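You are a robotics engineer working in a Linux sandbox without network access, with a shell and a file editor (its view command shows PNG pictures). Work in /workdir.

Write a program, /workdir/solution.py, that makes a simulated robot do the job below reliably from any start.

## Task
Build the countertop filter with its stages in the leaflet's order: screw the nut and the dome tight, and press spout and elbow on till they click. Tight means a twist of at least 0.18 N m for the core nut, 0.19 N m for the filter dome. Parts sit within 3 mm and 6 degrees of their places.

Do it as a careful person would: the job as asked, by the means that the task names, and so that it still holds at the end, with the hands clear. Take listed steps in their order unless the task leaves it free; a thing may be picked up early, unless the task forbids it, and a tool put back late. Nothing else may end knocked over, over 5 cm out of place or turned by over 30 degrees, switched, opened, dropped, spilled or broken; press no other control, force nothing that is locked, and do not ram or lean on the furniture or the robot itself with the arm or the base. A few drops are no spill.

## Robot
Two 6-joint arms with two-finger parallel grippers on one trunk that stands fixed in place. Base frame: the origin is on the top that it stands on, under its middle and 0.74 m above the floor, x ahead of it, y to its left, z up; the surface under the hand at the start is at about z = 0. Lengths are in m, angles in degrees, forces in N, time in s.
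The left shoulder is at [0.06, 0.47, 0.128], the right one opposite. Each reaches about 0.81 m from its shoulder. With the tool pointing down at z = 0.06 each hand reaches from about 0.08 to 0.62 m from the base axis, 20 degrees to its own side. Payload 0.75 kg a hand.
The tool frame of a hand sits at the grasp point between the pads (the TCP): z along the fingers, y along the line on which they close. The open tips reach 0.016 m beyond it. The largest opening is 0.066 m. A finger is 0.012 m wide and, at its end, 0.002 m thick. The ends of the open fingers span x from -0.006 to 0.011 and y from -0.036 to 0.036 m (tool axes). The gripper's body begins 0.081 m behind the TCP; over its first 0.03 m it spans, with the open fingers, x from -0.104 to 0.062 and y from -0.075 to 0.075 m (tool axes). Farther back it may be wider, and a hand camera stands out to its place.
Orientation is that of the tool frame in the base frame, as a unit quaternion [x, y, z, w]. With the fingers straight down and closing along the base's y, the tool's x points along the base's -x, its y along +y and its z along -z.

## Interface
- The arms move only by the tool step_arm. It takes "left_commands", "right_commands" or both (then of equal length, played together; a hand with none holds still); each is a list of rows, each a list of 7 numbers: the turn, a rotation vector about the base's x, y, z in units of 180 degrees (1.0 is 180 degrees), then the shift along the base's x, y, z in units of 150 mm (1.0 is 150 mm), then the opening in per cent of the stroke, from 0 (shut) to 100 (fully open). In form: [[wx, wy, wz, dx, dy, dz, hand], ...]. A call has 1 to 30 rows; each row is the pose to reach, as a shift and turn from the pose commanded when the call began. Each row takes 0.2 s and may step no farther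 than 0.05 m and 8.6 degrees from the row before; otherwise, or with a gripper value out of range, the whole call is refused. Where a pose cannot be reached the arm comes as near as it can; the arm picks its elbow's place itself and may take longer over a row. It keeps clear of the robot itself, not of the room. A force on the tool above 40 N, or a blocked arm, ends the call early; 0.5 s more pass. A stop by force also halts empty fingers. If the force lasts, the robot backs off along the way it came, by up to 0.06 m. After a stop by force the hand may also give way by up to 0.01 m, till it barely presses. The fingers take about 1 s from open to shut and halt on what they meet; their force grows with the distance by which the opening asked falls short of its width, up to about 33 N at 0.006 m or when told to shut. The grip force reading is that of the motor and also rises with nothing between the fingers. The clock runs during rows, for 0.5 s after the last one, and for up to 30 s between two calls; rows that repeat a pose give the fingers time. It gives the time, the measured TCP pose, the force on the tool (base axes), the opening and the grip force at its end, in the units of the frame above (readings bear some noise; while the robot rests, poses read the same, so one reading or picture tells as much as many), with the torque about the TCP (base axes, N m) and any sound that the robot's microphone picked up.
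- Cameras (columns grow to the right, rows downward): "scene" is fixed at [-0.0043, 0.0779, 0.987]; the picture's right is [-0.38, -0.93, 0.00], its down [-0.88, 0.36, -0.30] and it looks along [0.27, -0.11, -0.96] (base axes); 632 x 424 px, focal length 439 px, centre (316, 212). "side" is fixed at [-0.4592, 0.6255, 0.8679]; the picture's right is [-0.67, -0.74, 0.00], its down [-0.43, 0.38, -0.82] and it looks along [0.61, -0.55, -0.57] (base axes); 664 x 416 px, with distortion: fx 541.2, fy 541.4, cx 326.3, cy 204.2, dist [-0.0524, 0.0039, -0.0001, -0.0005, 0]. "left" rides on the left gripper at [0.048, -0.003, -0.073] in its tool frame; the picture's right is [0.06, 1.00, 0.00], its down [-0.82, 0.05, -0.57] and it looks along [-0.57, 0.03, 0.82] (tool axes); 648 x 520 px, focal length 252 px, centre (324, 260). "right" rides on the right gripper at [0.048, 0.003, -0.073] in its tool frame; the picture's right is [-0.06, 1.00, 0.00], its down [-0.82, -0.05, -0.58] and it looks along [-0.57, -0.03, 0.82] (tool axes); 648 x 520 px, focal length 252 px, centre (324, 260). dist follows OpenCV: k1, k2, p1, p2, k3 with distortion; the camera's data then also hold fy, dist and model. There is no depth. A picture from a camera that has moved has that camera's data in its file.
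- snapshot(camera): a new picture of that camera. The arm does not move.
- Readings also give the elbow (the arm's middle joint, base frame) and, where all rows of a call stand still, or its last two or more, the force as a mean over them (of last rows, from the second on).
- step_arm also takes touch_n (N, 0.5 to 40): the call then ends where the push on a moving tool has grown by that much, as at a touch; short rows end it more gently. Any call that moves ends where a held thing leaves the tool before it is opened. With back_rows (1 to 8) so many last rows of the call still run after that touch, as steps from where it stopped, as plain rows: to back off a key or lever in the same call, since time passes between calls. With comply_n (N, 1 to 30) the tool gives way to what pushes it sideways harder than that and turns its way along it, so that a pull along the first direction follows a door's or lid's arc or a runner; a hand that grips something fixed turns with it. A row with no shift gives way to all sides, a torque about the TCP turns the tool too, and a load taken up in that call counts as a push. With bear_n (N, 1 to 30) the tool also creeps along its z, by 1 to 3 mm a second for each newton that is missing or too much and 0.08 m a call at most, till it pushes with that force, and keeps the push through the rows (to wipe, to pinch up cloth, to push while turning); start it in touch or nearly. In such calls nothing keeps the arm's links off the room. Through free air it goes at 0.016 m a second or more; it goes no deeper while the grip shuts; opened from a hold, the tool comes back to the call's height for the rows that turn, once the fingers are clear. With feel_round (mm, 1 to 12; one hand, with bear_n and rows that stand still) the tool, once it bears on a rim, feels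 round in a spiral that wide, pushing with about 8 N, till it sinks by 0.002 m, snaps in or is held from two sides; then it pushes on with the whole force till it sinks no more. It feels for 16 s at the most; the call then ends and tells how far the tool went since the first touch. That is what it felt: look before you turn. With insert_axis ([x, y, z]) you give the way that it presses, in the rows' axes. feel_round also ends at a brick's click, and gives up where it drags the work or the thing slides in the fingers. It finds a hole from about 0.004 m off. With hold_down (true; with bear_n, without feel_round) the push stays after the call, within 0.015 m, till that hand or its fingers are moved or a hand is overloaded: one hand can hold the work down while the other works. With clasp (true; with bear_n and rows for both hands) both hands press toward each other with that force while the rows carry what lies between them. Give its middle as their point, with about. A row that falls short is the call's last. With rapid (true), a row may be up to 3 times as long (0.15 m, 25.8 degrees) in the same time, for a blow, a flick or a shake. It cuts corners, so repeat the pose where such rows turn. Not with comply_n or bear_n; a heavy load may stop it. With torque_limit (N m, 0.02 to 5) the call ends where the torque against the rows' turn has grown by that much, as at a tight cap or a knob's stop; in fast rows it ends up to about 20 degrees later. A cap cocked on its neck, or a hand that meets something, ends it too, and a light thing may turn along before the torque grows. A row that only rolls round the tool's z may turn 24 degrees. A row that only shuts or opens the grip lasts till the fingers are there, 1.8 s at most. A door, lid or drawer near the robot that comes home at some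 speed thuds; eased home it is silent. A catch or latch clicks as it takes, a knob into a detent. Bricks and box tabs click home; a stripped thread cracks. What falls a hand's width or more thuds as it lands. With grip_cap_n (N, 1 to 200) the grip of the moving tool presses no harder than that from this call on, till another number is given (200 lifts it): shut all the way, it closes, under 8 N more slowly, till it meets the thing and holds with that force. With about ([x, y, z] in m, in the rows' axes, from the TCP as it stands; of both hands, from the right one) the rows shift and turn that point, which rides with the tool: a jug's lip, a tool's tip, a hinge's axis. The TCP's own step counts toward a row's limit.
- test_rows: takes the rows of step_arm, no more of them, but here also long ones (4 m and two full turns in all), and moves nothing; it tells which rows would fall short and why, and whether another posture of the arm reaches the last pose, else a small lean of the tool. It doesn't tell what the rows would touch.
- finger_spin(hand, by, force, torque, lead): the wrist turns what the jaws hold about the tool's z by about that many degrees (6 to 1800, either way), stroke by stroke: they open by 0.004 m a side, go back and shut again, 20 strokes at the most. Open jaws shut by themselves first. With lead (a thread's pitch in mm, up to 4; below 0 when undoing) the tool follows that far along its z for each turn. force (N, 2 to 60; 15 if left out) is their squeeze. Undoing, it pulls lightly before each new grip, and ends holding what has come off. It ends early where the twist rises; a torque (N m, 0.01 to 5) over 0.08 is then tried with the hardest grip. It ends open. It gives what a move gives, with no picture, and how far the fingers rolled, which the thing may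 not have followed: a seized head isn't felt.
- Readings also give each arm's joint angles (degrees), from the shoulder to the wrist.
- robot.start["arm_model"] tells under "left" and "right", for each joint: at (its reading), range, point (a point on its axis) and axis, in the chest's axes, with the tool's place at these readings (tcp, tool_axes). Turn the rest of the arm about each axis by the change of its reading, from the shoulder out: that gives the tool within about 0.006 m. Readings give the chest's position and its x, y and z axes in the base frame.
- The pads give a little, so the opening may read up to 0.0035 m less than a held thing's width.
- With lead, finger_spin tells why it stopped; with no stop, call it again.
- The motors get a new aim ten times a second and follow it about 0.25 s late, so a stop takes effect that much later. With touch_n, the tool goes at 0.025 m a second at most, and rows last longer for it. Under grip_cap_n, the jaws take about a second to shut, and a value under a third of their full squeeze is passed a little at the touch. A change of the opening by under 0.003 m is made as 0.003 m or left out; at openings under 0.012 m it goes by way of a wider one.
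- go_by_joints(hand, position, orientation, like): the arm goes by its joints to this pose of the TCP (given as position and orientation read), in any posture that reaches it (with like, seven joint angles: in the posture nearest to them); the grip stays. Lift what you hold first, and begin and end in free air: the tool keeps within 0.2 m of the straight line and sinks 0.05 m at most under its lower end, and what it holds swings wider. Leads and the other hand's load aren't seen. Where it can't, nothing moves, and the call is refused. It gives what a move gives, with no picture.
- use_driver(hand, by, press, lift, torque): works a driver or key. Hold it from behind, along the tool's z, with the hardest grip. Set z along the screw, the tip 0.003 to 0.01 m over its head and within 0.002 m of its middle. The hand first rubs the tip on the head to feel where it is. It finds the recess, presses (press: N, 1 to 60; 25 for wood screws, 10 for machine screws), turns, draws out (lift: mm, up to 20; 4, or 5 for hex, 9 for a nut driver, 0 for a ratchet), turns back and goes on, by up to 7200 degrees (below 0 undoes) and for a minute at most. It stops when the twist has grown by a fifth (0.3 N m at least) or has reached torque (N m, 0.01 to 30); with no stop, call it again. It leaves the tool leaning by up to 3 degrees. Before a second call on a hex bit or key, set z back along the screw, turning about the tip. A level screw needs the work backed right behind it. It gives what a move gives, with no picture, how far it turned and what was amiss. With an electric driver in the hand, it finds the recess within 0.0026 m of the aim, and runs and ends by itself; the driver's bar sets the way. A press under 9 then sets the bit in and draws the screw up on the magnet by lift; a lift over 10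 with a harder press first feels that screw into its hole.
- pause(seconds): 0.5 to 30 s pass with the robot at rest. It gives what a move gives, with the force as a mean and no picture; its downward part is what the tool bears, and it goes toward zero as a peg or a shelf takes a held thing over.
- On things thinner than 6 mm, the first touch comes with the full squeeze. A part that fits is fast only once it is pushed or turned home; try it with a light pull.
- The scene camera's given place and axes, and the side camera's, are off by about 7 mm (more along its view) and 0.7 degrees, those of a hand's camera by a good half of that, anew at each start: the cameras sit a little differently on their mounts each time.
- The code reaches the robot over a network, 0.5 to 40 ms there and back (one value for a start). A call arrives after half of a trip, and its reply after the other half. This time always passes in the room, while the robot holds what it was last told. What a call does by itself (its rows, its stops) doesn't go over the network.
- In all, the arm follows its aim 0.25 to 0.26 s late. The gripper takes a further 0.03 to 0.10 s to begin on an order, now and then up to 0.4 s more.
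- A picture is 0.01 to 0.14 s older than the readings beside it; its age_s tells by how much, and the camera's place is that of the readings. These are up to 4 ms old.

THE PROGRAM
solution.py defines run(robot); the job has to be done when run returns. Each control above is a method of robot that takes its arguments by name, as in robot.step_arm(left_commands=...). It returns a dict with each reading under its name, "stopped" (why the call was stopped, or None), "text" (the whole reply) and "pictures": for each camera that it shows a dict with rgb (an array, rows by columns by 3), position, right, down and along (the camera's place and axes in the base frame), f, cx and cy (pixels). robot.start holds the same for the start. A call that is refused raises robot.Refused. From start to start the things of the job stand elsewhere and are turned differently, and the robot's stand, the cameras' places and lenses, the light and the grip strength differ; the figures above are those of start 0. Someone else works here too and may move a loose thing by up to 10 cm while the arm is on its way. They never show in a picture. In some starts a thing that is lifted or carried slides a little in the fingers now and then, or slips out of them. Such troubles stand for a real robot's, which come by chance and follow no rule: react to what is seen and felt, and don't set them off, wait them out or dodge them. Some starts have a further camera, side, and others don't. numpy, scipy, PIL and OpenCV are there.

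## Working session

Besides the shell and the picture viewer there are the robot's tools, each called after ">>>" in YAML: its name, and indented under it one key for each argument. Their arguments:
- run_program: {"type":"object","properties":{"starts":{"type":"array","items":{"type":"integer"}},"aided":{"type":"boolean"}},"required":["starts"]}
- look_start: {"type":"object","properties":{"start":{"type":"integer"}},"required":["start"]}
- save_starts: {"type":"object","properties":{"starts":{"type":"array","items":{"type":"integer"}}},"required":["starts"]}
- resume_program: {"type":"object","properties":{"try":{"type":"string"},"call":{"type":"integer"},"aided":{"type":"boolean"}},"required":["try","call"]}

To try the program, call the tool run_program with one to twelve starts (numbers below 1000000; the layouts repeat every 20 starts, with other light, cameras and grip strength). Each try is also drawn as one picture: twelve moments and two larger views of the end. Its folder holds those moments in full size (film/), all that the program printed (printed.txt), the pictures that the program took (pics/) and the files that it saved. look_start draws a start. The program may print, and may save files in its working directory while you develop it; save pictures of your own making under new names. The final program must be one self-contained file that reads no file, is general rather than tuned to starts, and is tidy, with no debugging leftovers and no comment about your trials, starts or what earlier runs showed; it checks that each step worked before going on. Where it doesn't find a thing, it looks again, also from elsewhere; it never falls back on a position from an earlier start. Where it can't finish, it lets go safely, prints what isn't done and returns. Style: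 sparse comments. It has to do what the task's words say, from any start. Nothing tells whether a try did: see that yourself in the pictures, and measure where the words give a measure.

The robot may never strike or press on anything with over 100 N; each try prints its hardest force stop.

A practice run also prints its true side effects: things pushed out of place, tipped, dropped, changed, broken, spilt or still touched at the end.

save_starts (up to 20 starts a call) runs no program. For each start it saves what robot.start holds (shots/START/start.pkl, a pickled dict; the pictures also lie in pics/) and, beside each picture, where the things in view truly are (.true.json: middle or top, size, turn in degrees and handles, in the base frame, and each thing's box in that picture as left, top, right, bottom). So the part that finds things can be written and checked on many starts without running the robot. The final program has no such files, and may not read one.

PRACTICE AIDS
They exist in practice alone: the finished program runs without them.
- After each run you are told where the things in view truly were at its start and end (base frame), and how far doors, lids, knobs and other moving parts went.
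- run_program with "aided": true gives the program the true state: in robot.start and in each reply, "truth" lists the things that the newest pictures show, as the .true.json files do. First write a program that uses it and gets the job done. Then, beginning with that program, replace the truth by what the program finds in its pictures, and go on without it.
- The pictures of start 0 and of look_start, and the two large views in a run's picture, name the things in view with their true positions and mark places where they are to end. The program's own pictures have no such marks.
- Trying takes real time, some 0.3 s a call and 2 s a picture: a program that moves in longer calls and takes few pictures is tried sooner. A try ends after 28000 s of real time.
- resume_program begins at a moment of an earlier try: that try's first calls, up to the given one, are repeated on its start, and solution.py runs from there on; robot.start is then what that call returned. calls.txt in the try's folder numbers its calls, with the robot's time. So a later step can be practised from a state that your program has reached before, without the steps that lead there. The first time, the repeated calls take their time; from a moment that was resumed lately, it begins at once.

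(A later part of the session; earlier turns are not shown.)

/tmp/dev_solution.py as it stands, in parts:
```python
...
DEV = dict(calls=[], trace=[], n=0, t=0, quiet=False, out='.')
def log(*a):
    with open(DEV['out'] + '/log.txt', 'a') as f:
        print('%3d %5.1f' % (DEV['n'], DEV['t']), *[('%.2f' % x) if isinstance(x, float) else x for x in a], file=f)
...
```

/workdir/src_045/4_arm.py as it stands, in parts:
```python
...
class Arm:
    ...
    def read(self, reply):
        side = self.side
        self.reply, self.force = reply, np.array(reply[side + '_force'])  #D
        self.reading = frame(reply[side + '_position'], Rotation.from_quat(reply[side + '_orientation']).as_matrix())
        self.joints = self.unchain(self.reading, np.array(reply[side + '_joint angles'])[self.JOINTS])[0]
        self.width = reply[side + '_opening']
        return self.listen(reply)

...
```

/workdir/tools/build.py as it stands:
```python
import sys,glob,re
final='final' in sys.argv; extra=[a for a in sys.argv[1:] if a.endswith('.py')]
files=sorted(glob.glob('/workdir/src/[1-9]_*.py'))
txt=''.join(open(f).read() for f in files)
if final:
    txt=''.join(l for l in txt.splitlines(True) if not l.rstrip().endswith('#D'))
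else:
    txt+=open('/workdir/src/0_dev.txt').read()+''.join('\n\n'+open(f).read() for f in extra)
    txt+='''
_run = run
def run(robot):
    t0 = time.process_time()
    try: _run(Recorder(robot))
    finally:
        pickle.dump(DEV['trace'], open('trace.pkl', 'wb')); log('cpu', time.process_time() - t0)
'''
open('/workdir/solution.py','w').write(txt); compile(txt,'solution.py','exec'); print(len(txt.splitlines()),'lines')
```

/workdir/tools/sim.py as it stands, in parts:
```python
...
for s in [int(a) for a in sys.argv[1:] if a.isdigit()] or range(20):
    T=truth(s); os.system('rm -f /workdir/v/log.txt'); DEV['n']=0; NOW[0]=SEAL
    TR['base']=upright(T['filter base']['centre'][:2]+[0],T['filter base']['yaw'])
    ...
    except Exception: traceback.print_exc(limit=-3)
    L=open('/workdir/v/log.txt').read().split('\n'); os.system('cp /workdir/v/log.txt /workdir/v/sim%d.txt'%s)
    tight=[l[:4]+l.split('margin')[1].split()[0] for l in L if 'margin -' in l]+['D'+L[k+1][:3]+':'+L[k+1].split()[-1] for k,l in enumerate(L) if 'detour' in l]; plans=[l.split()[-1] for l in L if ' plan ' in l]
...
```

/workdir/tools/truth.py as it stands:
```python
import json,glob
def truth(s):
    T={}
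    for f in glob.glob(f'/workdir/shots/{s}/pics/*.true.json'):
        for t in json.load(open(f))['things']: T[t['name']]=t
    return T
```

```bash
cd /workdir && cat tools/dev.py | head -20; export OMP_NUM_THREADS=1 OPENBLAS_NUM_THREADS=1; timeout 570 python3 tools/sim.py 0 1 2 3 4 5 6 7 8 9 10 11 12 13 14 15 16 17 18 19 2>&1 | cut -c1-200
```

```text
import glob,pickle,json,time,sys,os
for _f in sorted(glob.glob('/workdir/src/[1-9]_*.py')): exec(compile(open(_f).read(),_f,'exec'))
exec(open("/workdir/src/0_dev.txt").read()); DEV["out"]="/workdir/v"
exec(open('/workdir/tools/truth.py').read())
def draw(v,shape=None,pose=None,fit=None,sc=2,crop=None,pad=25,size=None):
    im=np.clip(v.image[...,::-1],0,255).astype(np.uint8); im=im.copy(); im[~v.free]//=2
    if fit is not None and id(v) in getattr(fit,'marks',{}): px,off,g=fit.marks[id(v)]; good=(np.abs(off)<1)&(g>0.034)
    elif shape is not None:
        P,a,seen=outline(shape.edges,inverse(v.place)@pose); px=v.pixels(P)[seen]; good=np.ones(len(px),bool)
    else: px=np.zeros((0,2)); good=[]
    H,W=v.free.shape
    if crop=='auto':
        crop=(0,0,W,H) if not len(px) else (int(np.clip(px[:,0].min()-pad,0,W-10)),int(np.clip(px[:,1].min()-pad,0,H-10)),int(np.clip(px[:,0].max()+pad,10,W)),int(np.clip(px[:,1].max()+pad,10,H)))
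    if crop is None: crop=(0,0,W,H)
    im=im[crop[1]:crop[3],crop[0]:crop[2]]
    if size: sc=size/max(im.shape[:2])
    im=cv2.resize(im,None,fx=sc,fy=sc,interpolation=cv2.INTER_CUBIC)
    for p,gd in zip(px,good): cv2.circle(im,tuple(map(int,((p-crop[:2]+0.5)*sc-0.5).round())),1,(0,255,0) if gd else (0,0,255),-1)
    return im
def grid(ims,cols,out='/workdir/v/a.png',labels=None):
0 calls 385 t 684 cpu 57 tight ['341 -9.2', 'D341:0.01', 'D341:45', 'D352:29'] plans 6.57 2.15 []
1 calls 403 t 705 cpu 25 tight ['D159:10', 'D334:24', 'D361:26'] plans 6.56 10.69 []
2 calls 393 t 692 cpu 64 tight ['382 -10.1', 'D371:35', 'D382:0.01', 'D382:45'] plans 3.54 5.45 []
3 calls 399 t 712 cpu 44 tight ['D357:34', 'D376:39', 'D388:43'] plans 3.12 9.16 []
4 calls 394 t 691 cpu 79 tight ['D343:23', 'D349:0.01', 'D349:49', 'D360:12'] plans 5.81 2.26 []
5 calls 388 t 687 cpu 120 tight ['341 -99.0', 'D341:0.01', 'D341:None', 'D368:15'] plans 5.89 3.64 ['TROUBLE the right arm did not get there: no clear way']
6 calls 389 t 676 cpu 29 tight ['D368:27'] plans 3.76 8.42 []
7 calls 391 t 687 cpu 27 tight ['D354:16', 'D363:18'] plans 4.25 5.06 []
8 calls 399 t 704 cpu 40 tight ['D350:29', 'D373:17', 'D389:32', 'D398:26'] plans 9.80 4.36 []
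9 calls 382 t 670 cpu 38 tight ['D341:49', 'D363:29'] plans 4.03 2.15 []
10 calls 387 t 687 cpu 31 tight ['D343:46', 'D367:15'] plans 10.08 2.65 []
```

```bash
cd /workdir && sed -i "s#glob.glob('/workdir/src/\[1-9\]_\*.py')#glob.glob('/workdir/'+os.environ.get('SRC','src')+'/[1-9]_*.py')#; s#DEV\[\"out\"\]=\"/workdir/v\"#DEV['out']=os.environ.get('OUT','/workdir/v'); os.makedirs(DEV['out'],exist_ok=True)#" tools/dev.py && python3 - <<'EOF'
t=open('/workdir/tools/sim.py').read()
t=t.replace("os.system('rm -f /workdir/v/log.txt')","os.system('rm -f %s/log.txt'%DEV['out'])").replace("open('/workdir/v/log.txt')","open(DEV['out']+'/log.txt')").replace("os.system('cp /workdir/v/log.txt /workdir/v/sim%d.txt'%s)","os.system('cp %s/log.txt %s/sim%d.txt'%(DEV['out'],DEV['out'],s))")
open('/workdir/tools/sim.py','w').write(t)
EOF
export OMP_NUM_THREADS=1 OPENBLAS_NUM_THREADS=1; (SRC=src_045 OUT=/tmp/old timeout 560 python3 tools/sim.py 5 0 2 4 8 9 10 1 > /tmp/old.txt 2>&1 &); timeout 560 python3 tools/sim.py 11 12 13 14 15 16 17 18 19 2>&1 | cut -c1-200; echo OLD; cut -c1-200 /tmp/old.txt; grep -h -A8 "===== spout$" v/sim5.txt /tmp/old/sim5.txt | sed 's/  */ /g' | cut -c1-150
```

```text
11 calls 389 t 679 cpu 47 tight ['D340:37', 'D353:22', 'D362:27'] plans 3.57 3.02 []
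12 calls 391 t 690 cpu 54 tight ['D350:31', 'D369:41', 'D380:33'] plans 3.43 4.40 []
13 calls 384 t 673 cpu 28 tight ['D333:17', 'D339:30'] plans 7.49 3.43 []
14 calls 403 t 721 cpu 32 tight ['D334:29', 'D375:15', 'D402:27'] plans 9.24 3.49 []
15 calls 391 t 685 cpu 30 tight ['D353:32', 'D363:36'] plans 4.03 2.91 []
16 calls 386 t 682 cpu 34 tight ['D341:49', 'D365:15'] plans 6.10 2.33 []
17 calls 390 t 686 cpu 26 tight [] plans 3.83 3.94 []
18 calls 389 t 684 cpu 31 tight ['D351:27', 'D363:17', 'D369:28'] plans 4.48 4.17 []
19 calls 390 t 686 cpu 29 tight ['D362:24'] plans 4.72 5.55 []
OLD
5 calls 385 t 682 cpu 42 tight ['D341:42', 'D365:15'] plans 5.96 3.64 []
0 calls 385 t 682 cpu 41 tight ['D341:35', 'D352:29'] plans 6.58 2.15 []
2 calls 392 t 691 cpu 65 tight ['382 -10.1', 'D371:35', 'D382:0.01', 'D382:45'] plans 3.50 5.45 []
4 calls 394 t 690 cpu 52 tight ['D343:23', 'D349:0.01', 'D349:48', 'D360:12'] plans 5.81 2.26 []
8 calls 388 t 684 cpu 38 tight ['D350:43', 'D363:17', 'D379:32', 'D387:27'] plans 9.76 4.36 []
9 calls 382 t 670 cpu 38 tight ['D341:49', 'D363:27'] plans 4.03 2.15 []
10 calls 387 t 688 cpu 32 tight ['D343:46', 'D367:15'] plans 10.08 2.65 []
332 569.4 ===== spout
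332 569.4 travel right [ 360.99 -373.97 275.25] margin 30.2 [ 55.22 104.51] 13
333 572.8 travel right [ 373.2 -362.38 293.97] margin 40.3 [104.56 121.88] 5
334 574.6 travel right [ 330.06 -414.32 275.13] margin 7.8 [121.88 32.83] 9
335 577.2 plan spout [8] 0.00 5.89
335 577.2 travel right [ 422.14 -381.72 102.15] margin 4.0 [32.84 6.13] 18
337 582.6 settle 1 [0. 0. 0.] [-0. -0.01 0. ]
338 584.2 lower 4.99 push -0.0 [-2.82 1.97] [-0. 0.01 -0. ] [0 0 0] 31.40
339 585.8 lower 0.30 push 0.0 [-0.06 -0. ] [-0. 0.05 0. ] [0 0 0] 31.40
--
332 569.4 ===== spout
332 569.4 travel right [ 360.99 -373.97 275.25] margin 30.2 [ 55.22 104.51] 13
333 572.8 travel right [ 373.2 -362.38 293.97] margin 40.3 [104.56 121.88] 5
334 574.6 travel right [ 330.06 -414.32 275.13] margin 7.8 [121.88 32.83] 9
335 577.2 plan spout [6] 0.00 5.96
335 577.2 travel right [ 422.14 -381.72 99.15] margin 4.0 [32.84 4.93] 18
337 582.6 settle 1 [0. 0. 0.] [-0. -0.01 0. ]
338 584.2 lower 4.96 push -0.0 [-2.82 1.97] [-0. 0.01 -0. ] [0 0 0] 31.40
339 585.8 lower 0.33 push 0.0 [-0.06 -0. ] [-0. 0.05 0. ] [0 0 0] 31.40
```

```bash
cd /workdir && for f in v/sim5.txt /tmp/old/sim5.txt v/sim0.txt; do echo $f; awk '$1>=339 && $1<=352' $f | grep -v "lower\|settle" | sed 's/  */ /g' | cut -c1-150; done; grep -h "detour\|no clear" runs/03[5-8]*/log.txt runs/04*/log.txt | awk '{print $3,$4}' | sort | uniq -c
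```

```text
v/sim5.txt
340 586.6 gripped 8.40 0
341 588.4 detour 0.03
341 588.4 detour 0.01
341 588.4 travel right [287.61 9.78 115.8 ] margin -99.0 [ 5.23 15.28] None
341 588.4 TROUBLE the right arm did not get there: no clear way
343 590.4 travel right [ 200. -460.1 288.1] margin 3.1 [ 5.23 24.9 ] 30
345 598.0 base [255. -70. 0.] 84.00 [0.9, 0.9, 0.9] [ 0.01 -0.04 -0.14]
345 598.0 inlet elbow [ 280.78 -388.97]
345 598.0 travel right [287.61 9.78 115.8 ] margin 0.2 [24.9 15.28] 25
346 603.8 misplaced [19.99 58.28 0. ]
347 605.0 misplaced [ 0.02 49.29 0.01]
347 605.0 ===== spout above
352 611.8 misplaced [ 0.06 31.43 0.02]
/tmp/old/sim5.txt
340 586.6 gripped 8.40 0
341 588.4 detour 0.03
341 588.4 travel right [287.61 9.78 112.82] margin 1.4 [ 5.22 15.28] 42
343 598.4 misplaced [20. 58.3 0.01]
344 599.6 misplaced [ 0.02 49.29 0.01]
344 599.6 ===== spout above
349 606.4 misplaced [ 0.05 31.42 0.01]
352 609.8 travel right [200.37 -30.65 300.53] margin 3.8 [17.62 36.26] 11
v/sim0.txt
340 589.6 gripped 8.40 0
341 591.4 detour 0.03
341 591.4 detour 0.01
341 591.4 travel right [203.14 18.33 115.49] margin -9.2 [ 5.29 15.28] 45
343 602.0 misplaced [19.99 58.24 0.01]
344 603.2 misplaced [ 0.01 49.3 0.01]
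344 603.2 ===== spout above
349 609.8 misplaced [ 0.01 31.4 0. ]
352 613.4 detour 0.03
352 613.4 travel right [161.51 -66.96 300.53] margin 0.6 [17.61 63.38] 29
      7 detour 0.01
    100 detour 0.03
```

```bash
cd /workdir && python3 tools/build.py final && python3 tools/lint.py solution.py; wc solution.py; ls exp | tail -20
```

```text
1804 lines
unused def run
attrs never read set()
globals once ['run']
long lines []
 1804 10732 89142 solution.py
e2.py
e3.py
e4.py
f1.py
f2.py
f3.py
f4.py
final_039.py
id1.py
kin.py
n1.py
q1.py
r1.py
s1.py
s2.py
s3.py
s4.py
t1.py
w1.py
y1.py
```

```bash
cd /workdir && cp solution.py exp/final_048.py && cp -r src src_048 && sed -n 1,420p solution.py
```

```text
"""Builds the countertop filter: seal, five stages, plate, nut, dome, spout and inlet elbow.

Poses are 4 x 4 matrices in the base frame. Lengths are in m, angles in degrees.
"""
import itertools

import cv2
import numpy as np
from scipy.optimize import least_squares
from scipy.spatial.transform import Rotation

X, Y, Z = np.eye(3)
ORIGIN, FLAT = np.zeros(3), X + Y


class Trouble(Exception):
    """A step did not work out."""


def unit(v):
    return v / (np.linalg.norm(v, axis=-1, keepdims=True) + 1e-12)


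def frame(position=ORIGIN, axes=np.eye(3)):
    position, axes = np.asarray(position, float), np.asarray(axes, float)
    pose = np.zeros(np.broadcast_shapes(position.shape[:-1], axes.shape[:-2]) + (4, 4))
    pose[..., :3, :3], pose[..., :3, 3], pose[..., 3, 3] = axes, position, 1
    return pose


def rotation(vector):
    vector = np.asarray(vector, float)
    matrices = Rotation.from_rotvec(vector.reshape(-1, 3)).as_matrix()
    return matrices.reshape(vector.shape[:-1] + (3, 3))


def turned(axis, degrees):
    return frame(ORIGIN, rotation(np.radians(degrees)[..., None] * axis))


def inverse(pose):
    return np.linalg.inv(pose)


def rotate(pose, vectors):
    return vectors @ np.swapaxes(pose[..., :3, :3], -1, -2)


def transform(pose, points):
    return rotate(pose, points) + (pose[..., None, :3, 3] if np.ndim(points) > 1 else pose[..., :3, 3])


def nudge(pose, change):
    """Turns a pose about its own origin by change[:3] (radians) and shifts it by change[3:]."""
    change = np.asarray(change, float)
    return frame(pose[..., :3, 3] + change[..., 3:], rotation(change[..., :3]) @ pose[..., :3, :3])


def gap(a, b):
    """The change that nudges pose a onto pose b."""
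    turn = b[..., :3, :3] @ np.swapaxes(a[..., :3, :3], -1, -2)
    vector = Rotation.from_matrix(turn.reshape(-1, 3, 3)).as_rotvec().reshape(turn.shape[:-1])
    return np.concatenate([vector, b[..., :3, 3] - a[..., :3, 3]], -1)


def raised(pose, height):
    return frame(height * Z) @ pose


def heading(vector):
    return np.degrees(np.arctan2(vector[..., 1], vector[..., 0]))


def facing(tool):
    """The yaw of a hand whose fingers close on a level line."""
    return heading(tool[..., :, 1]) - 90


def angle(a, b):
    return np.degrees(np.arccos(np.clip((unit(a) * unit(b)).sum(-1), -1, 1)))


def wrap(degrees):
    return (degrees + 180) % 360 - 180


def upright(position, yaw=0.0):
    return frame(position) @ turned(Z, yaw)


def pointing(position, yaw, lean):
    """A tool pose with the fingers down, leant so that they point along yaw with the camera low."""
    return upright(position, yaw) @ turned(Y, 180.0 - np.asarray(lean))


def placed(solids, pose):
    return [(*transform(pose, np.array([a, b])), radius) for a, b, radius in solids]


def distance(points, solids):
    """The least distance of each set of points from these cylinders."""
    least = np.full(points.shape[:-2], np.inf)
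    for a, b, radius in solids:
        axis, length = unit(b - a), np.linalg.norm(b - a)
        along = (points - a) @ axis
        aside = np.sqrt(np.maximum(((points - a) ** 2).sum(-1) - along ** 2, 0)) - radius
        beyond = np.abs(along - length / 2) - length / 2
        apart = np.hypot(np.maximum(aside, 0), np.maximum(beyond, 0)) + np.minimum(np.maximum(aside, beyond), 0)
        least = np.minimum(least, apart.min(-1))
    return least


def spread(turn, shift):
    """Standard deviations of a pose, from degrees and millimetres (one number or three)."""
    return np.r_[np.radians(turn) * np.ones(3), np.asarray(shift) / 1000 * np.ones(3)]


# Colours as log(R/G), log(B/G), log(G), each with its tolerance.
COLOURS = {
    'red': ((0.87, -0.03, 4.5), (0.22, 0.1, 0.6)),
    'white': ((-0.02, -0.01, 5.45), (0.07, 0.08, 0.35)),
    'gold': ((0.15, -0.56, 5.2), (0.09, 0.16, 0.5)),
    'black': ((-0.06, 0.04, 4.25), (0.08, 0.09, 0.4)),
    'pink': ((0.33, -0.03, 4.95), (0.1, 0.08, 0.5)),
    'green': ((-0.35, -0.24, 5.2), (0.11, 0.1, 0.45)),
    'grey': ((-0.08, 0.05, 4.9), (0.07, 0.08, 0.4)),
    'slate': ((-0.17, 0.05, 4.25), (0.1, 0.08, 0.45)),
    'yellow': ((0.14, -1.1, 5.1), (0.12, 0.3, 0.6)),
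    'blue': ((-0.55, 0.6, 4.4), (0.28, 0.25, 0.8)),
    'orange': ((0.7, -0.75, 4.6), (0.22, 0.25, 0.6)),
}
WARM, DARK = np.array([0.13, -0.1, 0]), np.array([0, 0, -0.5])


def spokes(axis, count):
    first = unit(np.cross(axis, Y if abs(axis[1]) < 0.9 else X))
    a = np.linspace(0, 2 * np.pi, count, endpoint=False)[:, None]
    return np.cos(a) * first + np.sin(a) * np.cross(axis, first)


class Shape:
    """What a thing looks like: edges, coloured spots, and cylinders that hide what is behind.

    An edge sample shows while both of its normals face the camera. With a radius, it stands for
    the outline of a round bar along its tangent. The true edges may be off by the roughness.
    """

    def __init__(self, roughness=0.0):
        self.roughness = roughness
        self.edges = np.zeros((0, 13))
        self.spots = {}
        self.solids = []

    def edge(self, points, tangents, radius=0.0, normal=ORIGIN, other=ORIGIN):
        columns = np.broadcast_arrays(points, tangents, normal, other)
        self.edges = np.r_[self.edges, np.c_[np.hstack(columns), np.full(len(points), radius)]]

    def rim(self, centre, radius, count, face=1, wall=0):
        """A level circle, seen from above (or below) and, with wall, only its near or far half."""
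        out = spokes(Z, count)
        self.edge(centre + radius * out, np.cross(Z, out), 0.0, face * Z, wall * out)
        return self

    def bar(self, points, radius):
        tangents = unit(np.gradient(points, axis=0))
        self.edge(points, tangents, radius)
        self.edge(points, -tangents, radius)
        return self

    def paint(self, colour, points, normals):
        spots = np.hstack(np.broadcast_arrays(points, normals))
        self.spots[colour] = np.r_[self.spots.get(colour, np.zeros((0, 6))), spots]

    def lathe(self, profile, count):
        """The outline of a body that is round about z, from its profile: (radius, height) going up."""
        profile = np.array([(0, profile[0][1]), *profile, (0, profile[-1][1])])
        normals, out = unit(np.diff(profile, axis=0))[:, ::-1] * [1, -1], spokes(Z, count)
        faces = [radial * out + axial * Z for radial, axial in normals]
        for (radius, height), below, above in zip(profile[1:], faces, faces[1:]):
            for sign in (1, -1):
                self.edge(radius * out + height * Z, np.cross(Z, out), 0.0, sign * below, -sign * above)
        radius, widest = profile[:, 0].max(), profile[profile[:, 0] == profile[:, 0].max(), 1]
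        a, b = widest.min() * Z, widest.max() * Z
        if (along := round(count * (b - a)[2] / radius / 6)) > 1:
            self.bar(np.linspace(a, b, along + 2)[1:-1], radius)
        return self

    def fill(self, colour, low, high, radius):
        """Makes a cylinder about z solid and paints it."""
        self.paint(colour, high * Z + 0.65 * radius * spokes(Z, 10), Z)
        self.paint(colour, low * Z + 0.65 * radius * spokes(Z, 10), -Z)
        if high - low > 0.4 * radius:
            self.paint(colour, (low + high) / 2 * Z + radius * spokes(Z, 8), spokes(Z, 8))
        self.solids.append((low * Z, high * Z, radius))
        return self

    def add(self, other, pose=np.eye(4)):
        e = other.edges
        turned_columns = [rotate(pose, e[:, k:k + 3]) for k in (3, 6, 9)]
        self.edges = np.r_[self.edges, np.hstack([transform(pose, e[:, :3]), *turned_columns, e[:, 12:]])]
        for colour, spots in other.spots.items():
            self.paint(colour, transform(pose, spots[:, :3]), rotate(pose, spots[:, 3:]))
        self.solids += [(*transform(pose, np.array([a, b])), r) for a, b, r in other.solids]
        return self


def washer_shape(colour, radius, height):
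    chamfer, hole = 0.0005, 0.0064
    inner = radius - chamfer
    shape = Shape().lathe([(inner, 0), (radius, chamfer), (radius, height - chamfer), (inner, height)], 48)
    shape.rim(height * Z, inner, 24, wall=1).rim(height * Z, hole, 24).rim(ORIGIN, hole, 12, -1)
    return shape.fill(colour, 0, height, inner)


def stage_shape(colour):
    shape = Shape().rim(0.0199 * Z, 0.0216, 48).rim(0.0199 * Z, 0.00635, 24).rim(ORIGIN, 0.0216, 42, -1)
    for height in (0, 0.0025, 0.0175):
        shape.rim(height * Z, 0.02195, 36, wall=1)
    return shape.bar(np.linspace(0.005 * Z, 0.015 * Z, 4), 0.0216).fill(colour, 0, 0.0199, 0.0216)


def nut_shape():
    shape = Shape().rim(0.014 * Z, 0.01385, 48).rim(0.014 * Z, 0.0041, 24).rim(0.0042 * Z, 0.01385, 36, wall=1)
    return shape.fill('yellow', 0, 0.014, 0.0135)


SLAB_TOP, BOSS_TOP, STUD_TOP, COLLAR_TOP, NIPPLE_TOP = 0.024, 0.038, 0.164, 0.0294, 0.0433
OUTLET, INLET = np.array([0.062, -0.02, 0]), np.array([-0.062, 0.02, 0])


def base_shape():
    shape, fillet, corner = Shape(), 0.0026, 0.0257
    centres = np.array([[1, 1, 0], [-1, 1, 0], [-1, -1, 0], [1, -1, 0]]) * [0.085 - corner, 0.06 - corner, 0]
    for k, centre in enumerate(centres):
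        side = np.linspace(centre, centres[(k + 1) % 4], 14 if k % 2 else 24)
        a = np.radians(90 * k + np.r_[np.linspace(10, 80, 6), np.full(len(side), 90)])
        out = np.c_[np.cos(a), np.sin(a), 0 * a]
        points = np.r_[np.tile(centre, (6, 1)), side] + (corner - fillet) * out
        shape.edge(points + (SLAB_TOP - fillet) * Z, np.cross(Z, out), fillet, Z, -out)
        shape.edge(points + (0.0022 + fillet) * Z, np.cross(Z, out), fillet, Z, out)
        shape.paint('white', np.array([centre, centre * [0.4, 1.3, 1]]) + SLAB_TOP * Z, Z)
    shape.rim(0.0366 * Z, 0.025, 30)
    shape.rim(SLAB_TOP * Z, 0.025, 30, wall=1)
    shape.bar(np.linspace(0.06 * Z, 0.144 * Z, 16), 0.0058)
    shape.bar(np.linspace(0.151 * Z, 0.161 * Z, 6), 0.0037)
    shape.rim(STUD_TOP * Z, 0.0032, 14, wall=-1)
    shape.solids += [(SLAB_TOP * Z, 0.0366 * Z, 0.025), (BOSS_TOP * Z, 0.147 * Z, 0.0058)]
    for port, colour in ((OUTLET, 'blue'), (INLET, 'orange')):
        shape.rim(port + COLLAR_TOP * Z, 0.0104, 20, wall=-1)
        shape.rim(port + SLAB_TOP * Z, 0.0104, 20, wall=1)
        shape.rim(port + NIPPLE_TOP * Z, 0.0026, 10)
        shape.paint(colour, port + COLLAR_TOP * Z + 0.0075 * spokes(Z, 6), Z)
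    return shape


def dome_shape():
    shape = Shape(0.0004).lathe([(0.029, 0), (0.029, 0.0175)], 42).rim(0.0175 * Z, 0.0253, 36)
    shape.paint('blue', 0.009 * Z + 0.029 * spokes(Z, 16), spokes(Z, 16))
    shape.lathe([(0.0289, 0.1448), (0.0289, 0.1592), (0.0254, 0.163)], 42).fill('blue', 0.1448, 0.163, 0.0254)
    return shape.bar(np.linspace(0.03 * Z, 0.135 * Z, 12), 0.0289)


def cap_shape():
    """The top of the dome, which shows more clearly than its glass."""
    shape = Shape(0.0004).rim(0.1608 * Z, 0.0283, 48).rim(0.1448 * Z, 0.0283, 48, wall=1)
    return shape.fill('blue', 0.1448, 0.1608, 0.0254)


def hook_shape():
    """The top of the spout, which reaches along -y."""
    a = np.radians(np.linspace(0, 180, 24))[:, None]
    bend = 0.1106 * Z + 0.0282 * (np.sin(a) * Z + (np.cos(a) - 1) * Y)
    line = np.r_[bend, np.linspace(bend[-1], bend[-1] * Y + 0.097 * Z, 4)[1:]]
    shape, joints = Shape().bar(line, 0.0046), line[[1, 5, 9, 13, 17, 21, -1]]
    shape.solids = [(a, b, 0.0047) for a, b in zip(joints, joints[1:])]
    return shape


def stem_shape(height):
    """The top of the spout's sleeve, and its tube up to this height."""
    shape = Shape().rim(0.0323 * Z, 0.0097, 36, wall=1).rim(0.0344 * Z, 0.008, 20, wall=1)
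    shape.solids = [(0.0344 * Z, height * Z, 0.0047)]
    return shape.bar(np.arange(0.038, height, 0.004)[:, None] * Z, 0.0046)


def foot_shape():
    """The spout below its hook. The blue band shows more truly than the chrome."""
    shape = stem_shape(0.113).rim(0.0027 * Z, 0.00995, 48, wall=1).rim(0.012 * Z, 0.00995, 48, wall=1)
    shape.paint('blue', 0.0075 * Z + 0.01 * spokes(Z, 12), spokes(Z, 12))
    return shape.bar(np.linspace(0.004 * Z, 0.011 * Z, 6), 0.00995)


def socket_shape(height):
    """The tray's socket, with the spout in it up to this height."""
    shape = stem_shape(height).lathe([(0.014, 0), (0.014, 0.0275)], 36)
    shape.solids.append((ORIGIN, 0.0275 * Z, 0.014))
    shape.paint('slate', 0.013 * Z + 0.014 * spokes(Z, 12), spokes(Z, 12))
    return shape


def elbow_shape():
    """The branch points along -x."""
    shape = Shape().lathe([(0.0076, 0), (0.00975, 0.0032), (0.00975, 0.0324), (0.0078, 0.0345)], 30)
    shape.rim(0.0345 * Z, 0.0078, 16, wall=1).fill('orange', 0, 0.034, 0.009)
    branch = Shape().rim(0.0278 * Z, 0.0047, 14).bar(np.linspace(0.011 * Z, 0.023 * Z, 7), 0.00935)
    for length, radius in ((0.02525, 0.00935), (0.0278, 0.0074)):
        branch.rim(length * Z, radius, 24, 0, 1).rim(length * Z, radius, 24, 1, -1)
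        branch.solids.append((ORIGIN, length * Z, radius))
    branch.paint('orange', 0.017 * Z + 0.00935 * spokes(Z, 12), spokes(Z, 12))
    return shape.add(branch, frame(0.0242 * Z) @ turned(Y, -90))


class View:
    """One picture, with the pose of its camera (x right, y down, z along) and its colour cast."""

    def __init__(self, picture, cast=ORIGIN):
        axes = np.c_[picture['right'], picture['down'], picture['along']]
        self.place = frame(picture['position'], Rotation.from_matrix(axes).as_matrix())
        self.focal, self.centre = picture['f'], np.array([picture['cx'], picture['cy']]) - 0.5
        self.image = cv2.GaussianBlur(picture['rgb'].astype(np.float32), (0, 0), 0.7)
        red, green, blue = np.moveaxis(np.log(cv2.GaussianBlur(self.image, (0, 0), 1.0) + 10), 2, 0)
        self.tones, self.cast = np.dstack([red - green, blue - green, green]), cast
        self.free = np.zeros(self.image.shape[:2], bool)
        self.free[4:-4, 4:-4] = True
        self.cache = {}

    def pixels(self, points):
        """Projects points that are given in the camera's own frame."""
        return points[..., :2] / np.maximum(points[..., 2:], 1e-3) * self.focal + self.centre

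    def project(self, points):
        return self.pixels(transform(inverse(self.place), points))

    def index(self, pixels):
        rows, columns = self.free.shape
        return (np.clip(pixels[..., 1] + 0.5, 0, rows - 1).astype(int),
                np.clip(pixels[..., 0] + 0.5, 0, columns - 1).astype(int))

    def cover(self, points, margin=3):
        """Leaves out the part of the picture that lies behind the hull of these points."""
        mask = np.zeros(self.free.shape, np.uint8)
        hull = cv2.convexHull(np.clip(self.project(points), -5000, 5000).astype(np.int32))
        cv2.fillConvexPoly(mask, hull, 1)
        self.free &= cv2.dilate(mask, np.ones((2 * margin + 1,) * 2, np.uint8)) == 0

    def edge_field(self, blur):
        """Edge strength (0 to 1) times the unit number at twice the angle of the edge's normal."""
        if blur not in self.cache:
            smooth = cv2.GaussianBlur(self.image, (0, 0), blur)
            slope = cv2.Sobel(smooth, cv2.CV_32F, 1, 0) + 1j * cv2.Sobel(smooth, cv2.CV_32F, 0, 1)
            field = (slope ** 2).sum(2) * (blur * 0.31 / (smooth.mean(2) + 25)) ** 2
            self.cache[blur] = (field / (np.abs(field) + 0.02)).astype(np.complex64)
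        return self.cache[blur]

    def likeness(self, colour):
        if (key := (colour, *self.cast)) not in self.cache:
            mean, tolerance = np.float32(COLOURS[colour])
            off = (self.tones - mean - np.float32(self.cast)) / tolerance
            self.cache[key] = 1 / (1 + (off ** 2).sum(2) / 6) ** 3
        return self.cache[key]

    def cast_on(self, base):
        """The colour cast, measured on the white of the filter base at this pose."""
        tones = self.tones[self.index(self.project(transform(base, BASE.spots['white'][:, :3])))]
        return np.median(tones, axis=0) - COLOURS['white'][0]


def outline(edges, local):
    """Edge points, normals of their planes of sight and visibility, in the camera's frame."""
    points = transform(local, edges[:, :3])
    across = unit(np.cross(points, rotate(local, edges[:, 3:6])))
    sight = unit(points)
    shows = points[..., 2] > 0.015
    for normal in (edges[:, 6:9], edges[:, 9:12]):
        shows &= (rotate(local, normal) * sight).sum(-1) < 0.96 - np.linalg.norm(normal, axis=1)
    sine = np.minimum(edges[:, 12:] / np.linalg.norm(points, axis=-1, keepdims=True), 0.9)
    return points + edges[:, 12:] * (across * np.sqrt(1 - sine ** 2) - sight * sine), across, shows


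def hidden(points, eye, solids):
    steps = np.r_[0.002:0.02:0.002, 0.02:0.16:0.004][:, None, None]
    samples = points + steps * unit(eye - points)
    behind = np.zeros(len(points), bool)
    for a, b, radius in solids:
        axis = unit(b - a)
        along = (samples - a) @ axis
        aside = np.linalg.norm(samples - a - along[..., None] * axis, axis=-1)
        behind |= ((along > 3e-4) & (along < np.linalg.norm(b - a) - 3e-4) & (aside < radius - 6e-4)).any(0)
    return behind


def colour_match(view, shape, poses):
    local = (inverse(view.place) @ poses).astype(np.float32)
    total = np.ones(len(poses))
    for colour, spots in shape.spots.items():
        points = transform(local, spots[:, :3])
        at = view.index(view.pixels(points))
        seen = ((rotate(local, spots[:, 3:]) * unit(points)).sum(-1) < -0.15) & view.free[at]
        total *= ((view.likeness(colour)[at] * seen).sum(1) + 0.25) / (seen.sum(1) + 1)
    return total ** (1 / max(len(shape.spots), 1))


def edge_match(view, edges, poses, blur):
    scores = []
    for chunk in np.array_split(poses, 1 + len(poses) * len(edges) // 200000):
        points, across, shows = outline(edges.astype(np.float32), (inverse(view.place) @ chunk).astype(np.float32))
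        at = view.index(view.pixels(points))
        normal = unit(across[..., :2])
        agree = (view.edge_field(blur)[at] * (normal[..., 0] - 1j * normal[..., 1]) ** 2).real
        seen = shows & view.free[at]
        scores.append((agree * seen).sum(1) / np.maximum(seen.sum(1), 0.5 * shows.sum(1) + 1))
    return np.maximum(np.concatenate(scores), 0)


def match(view, shape, poses, size, samples=100):
    """How well each of the poses fits the picture, overlooking errors of about this size."""
    shown = outline(shape.edges, inverse(view.place) @ poses[::1 + len(poses) // 12])[2].any(0)
    edges = np.random.default_rng(0).permutation(shape.edges[shown])[:samples]
    away = np.linalg.norm(poses[:, :3, 3].mean(0) - view.place[:3, 3])
    blur = float(np.clip(np.round(size * view.focal / away), 1, 5))
```

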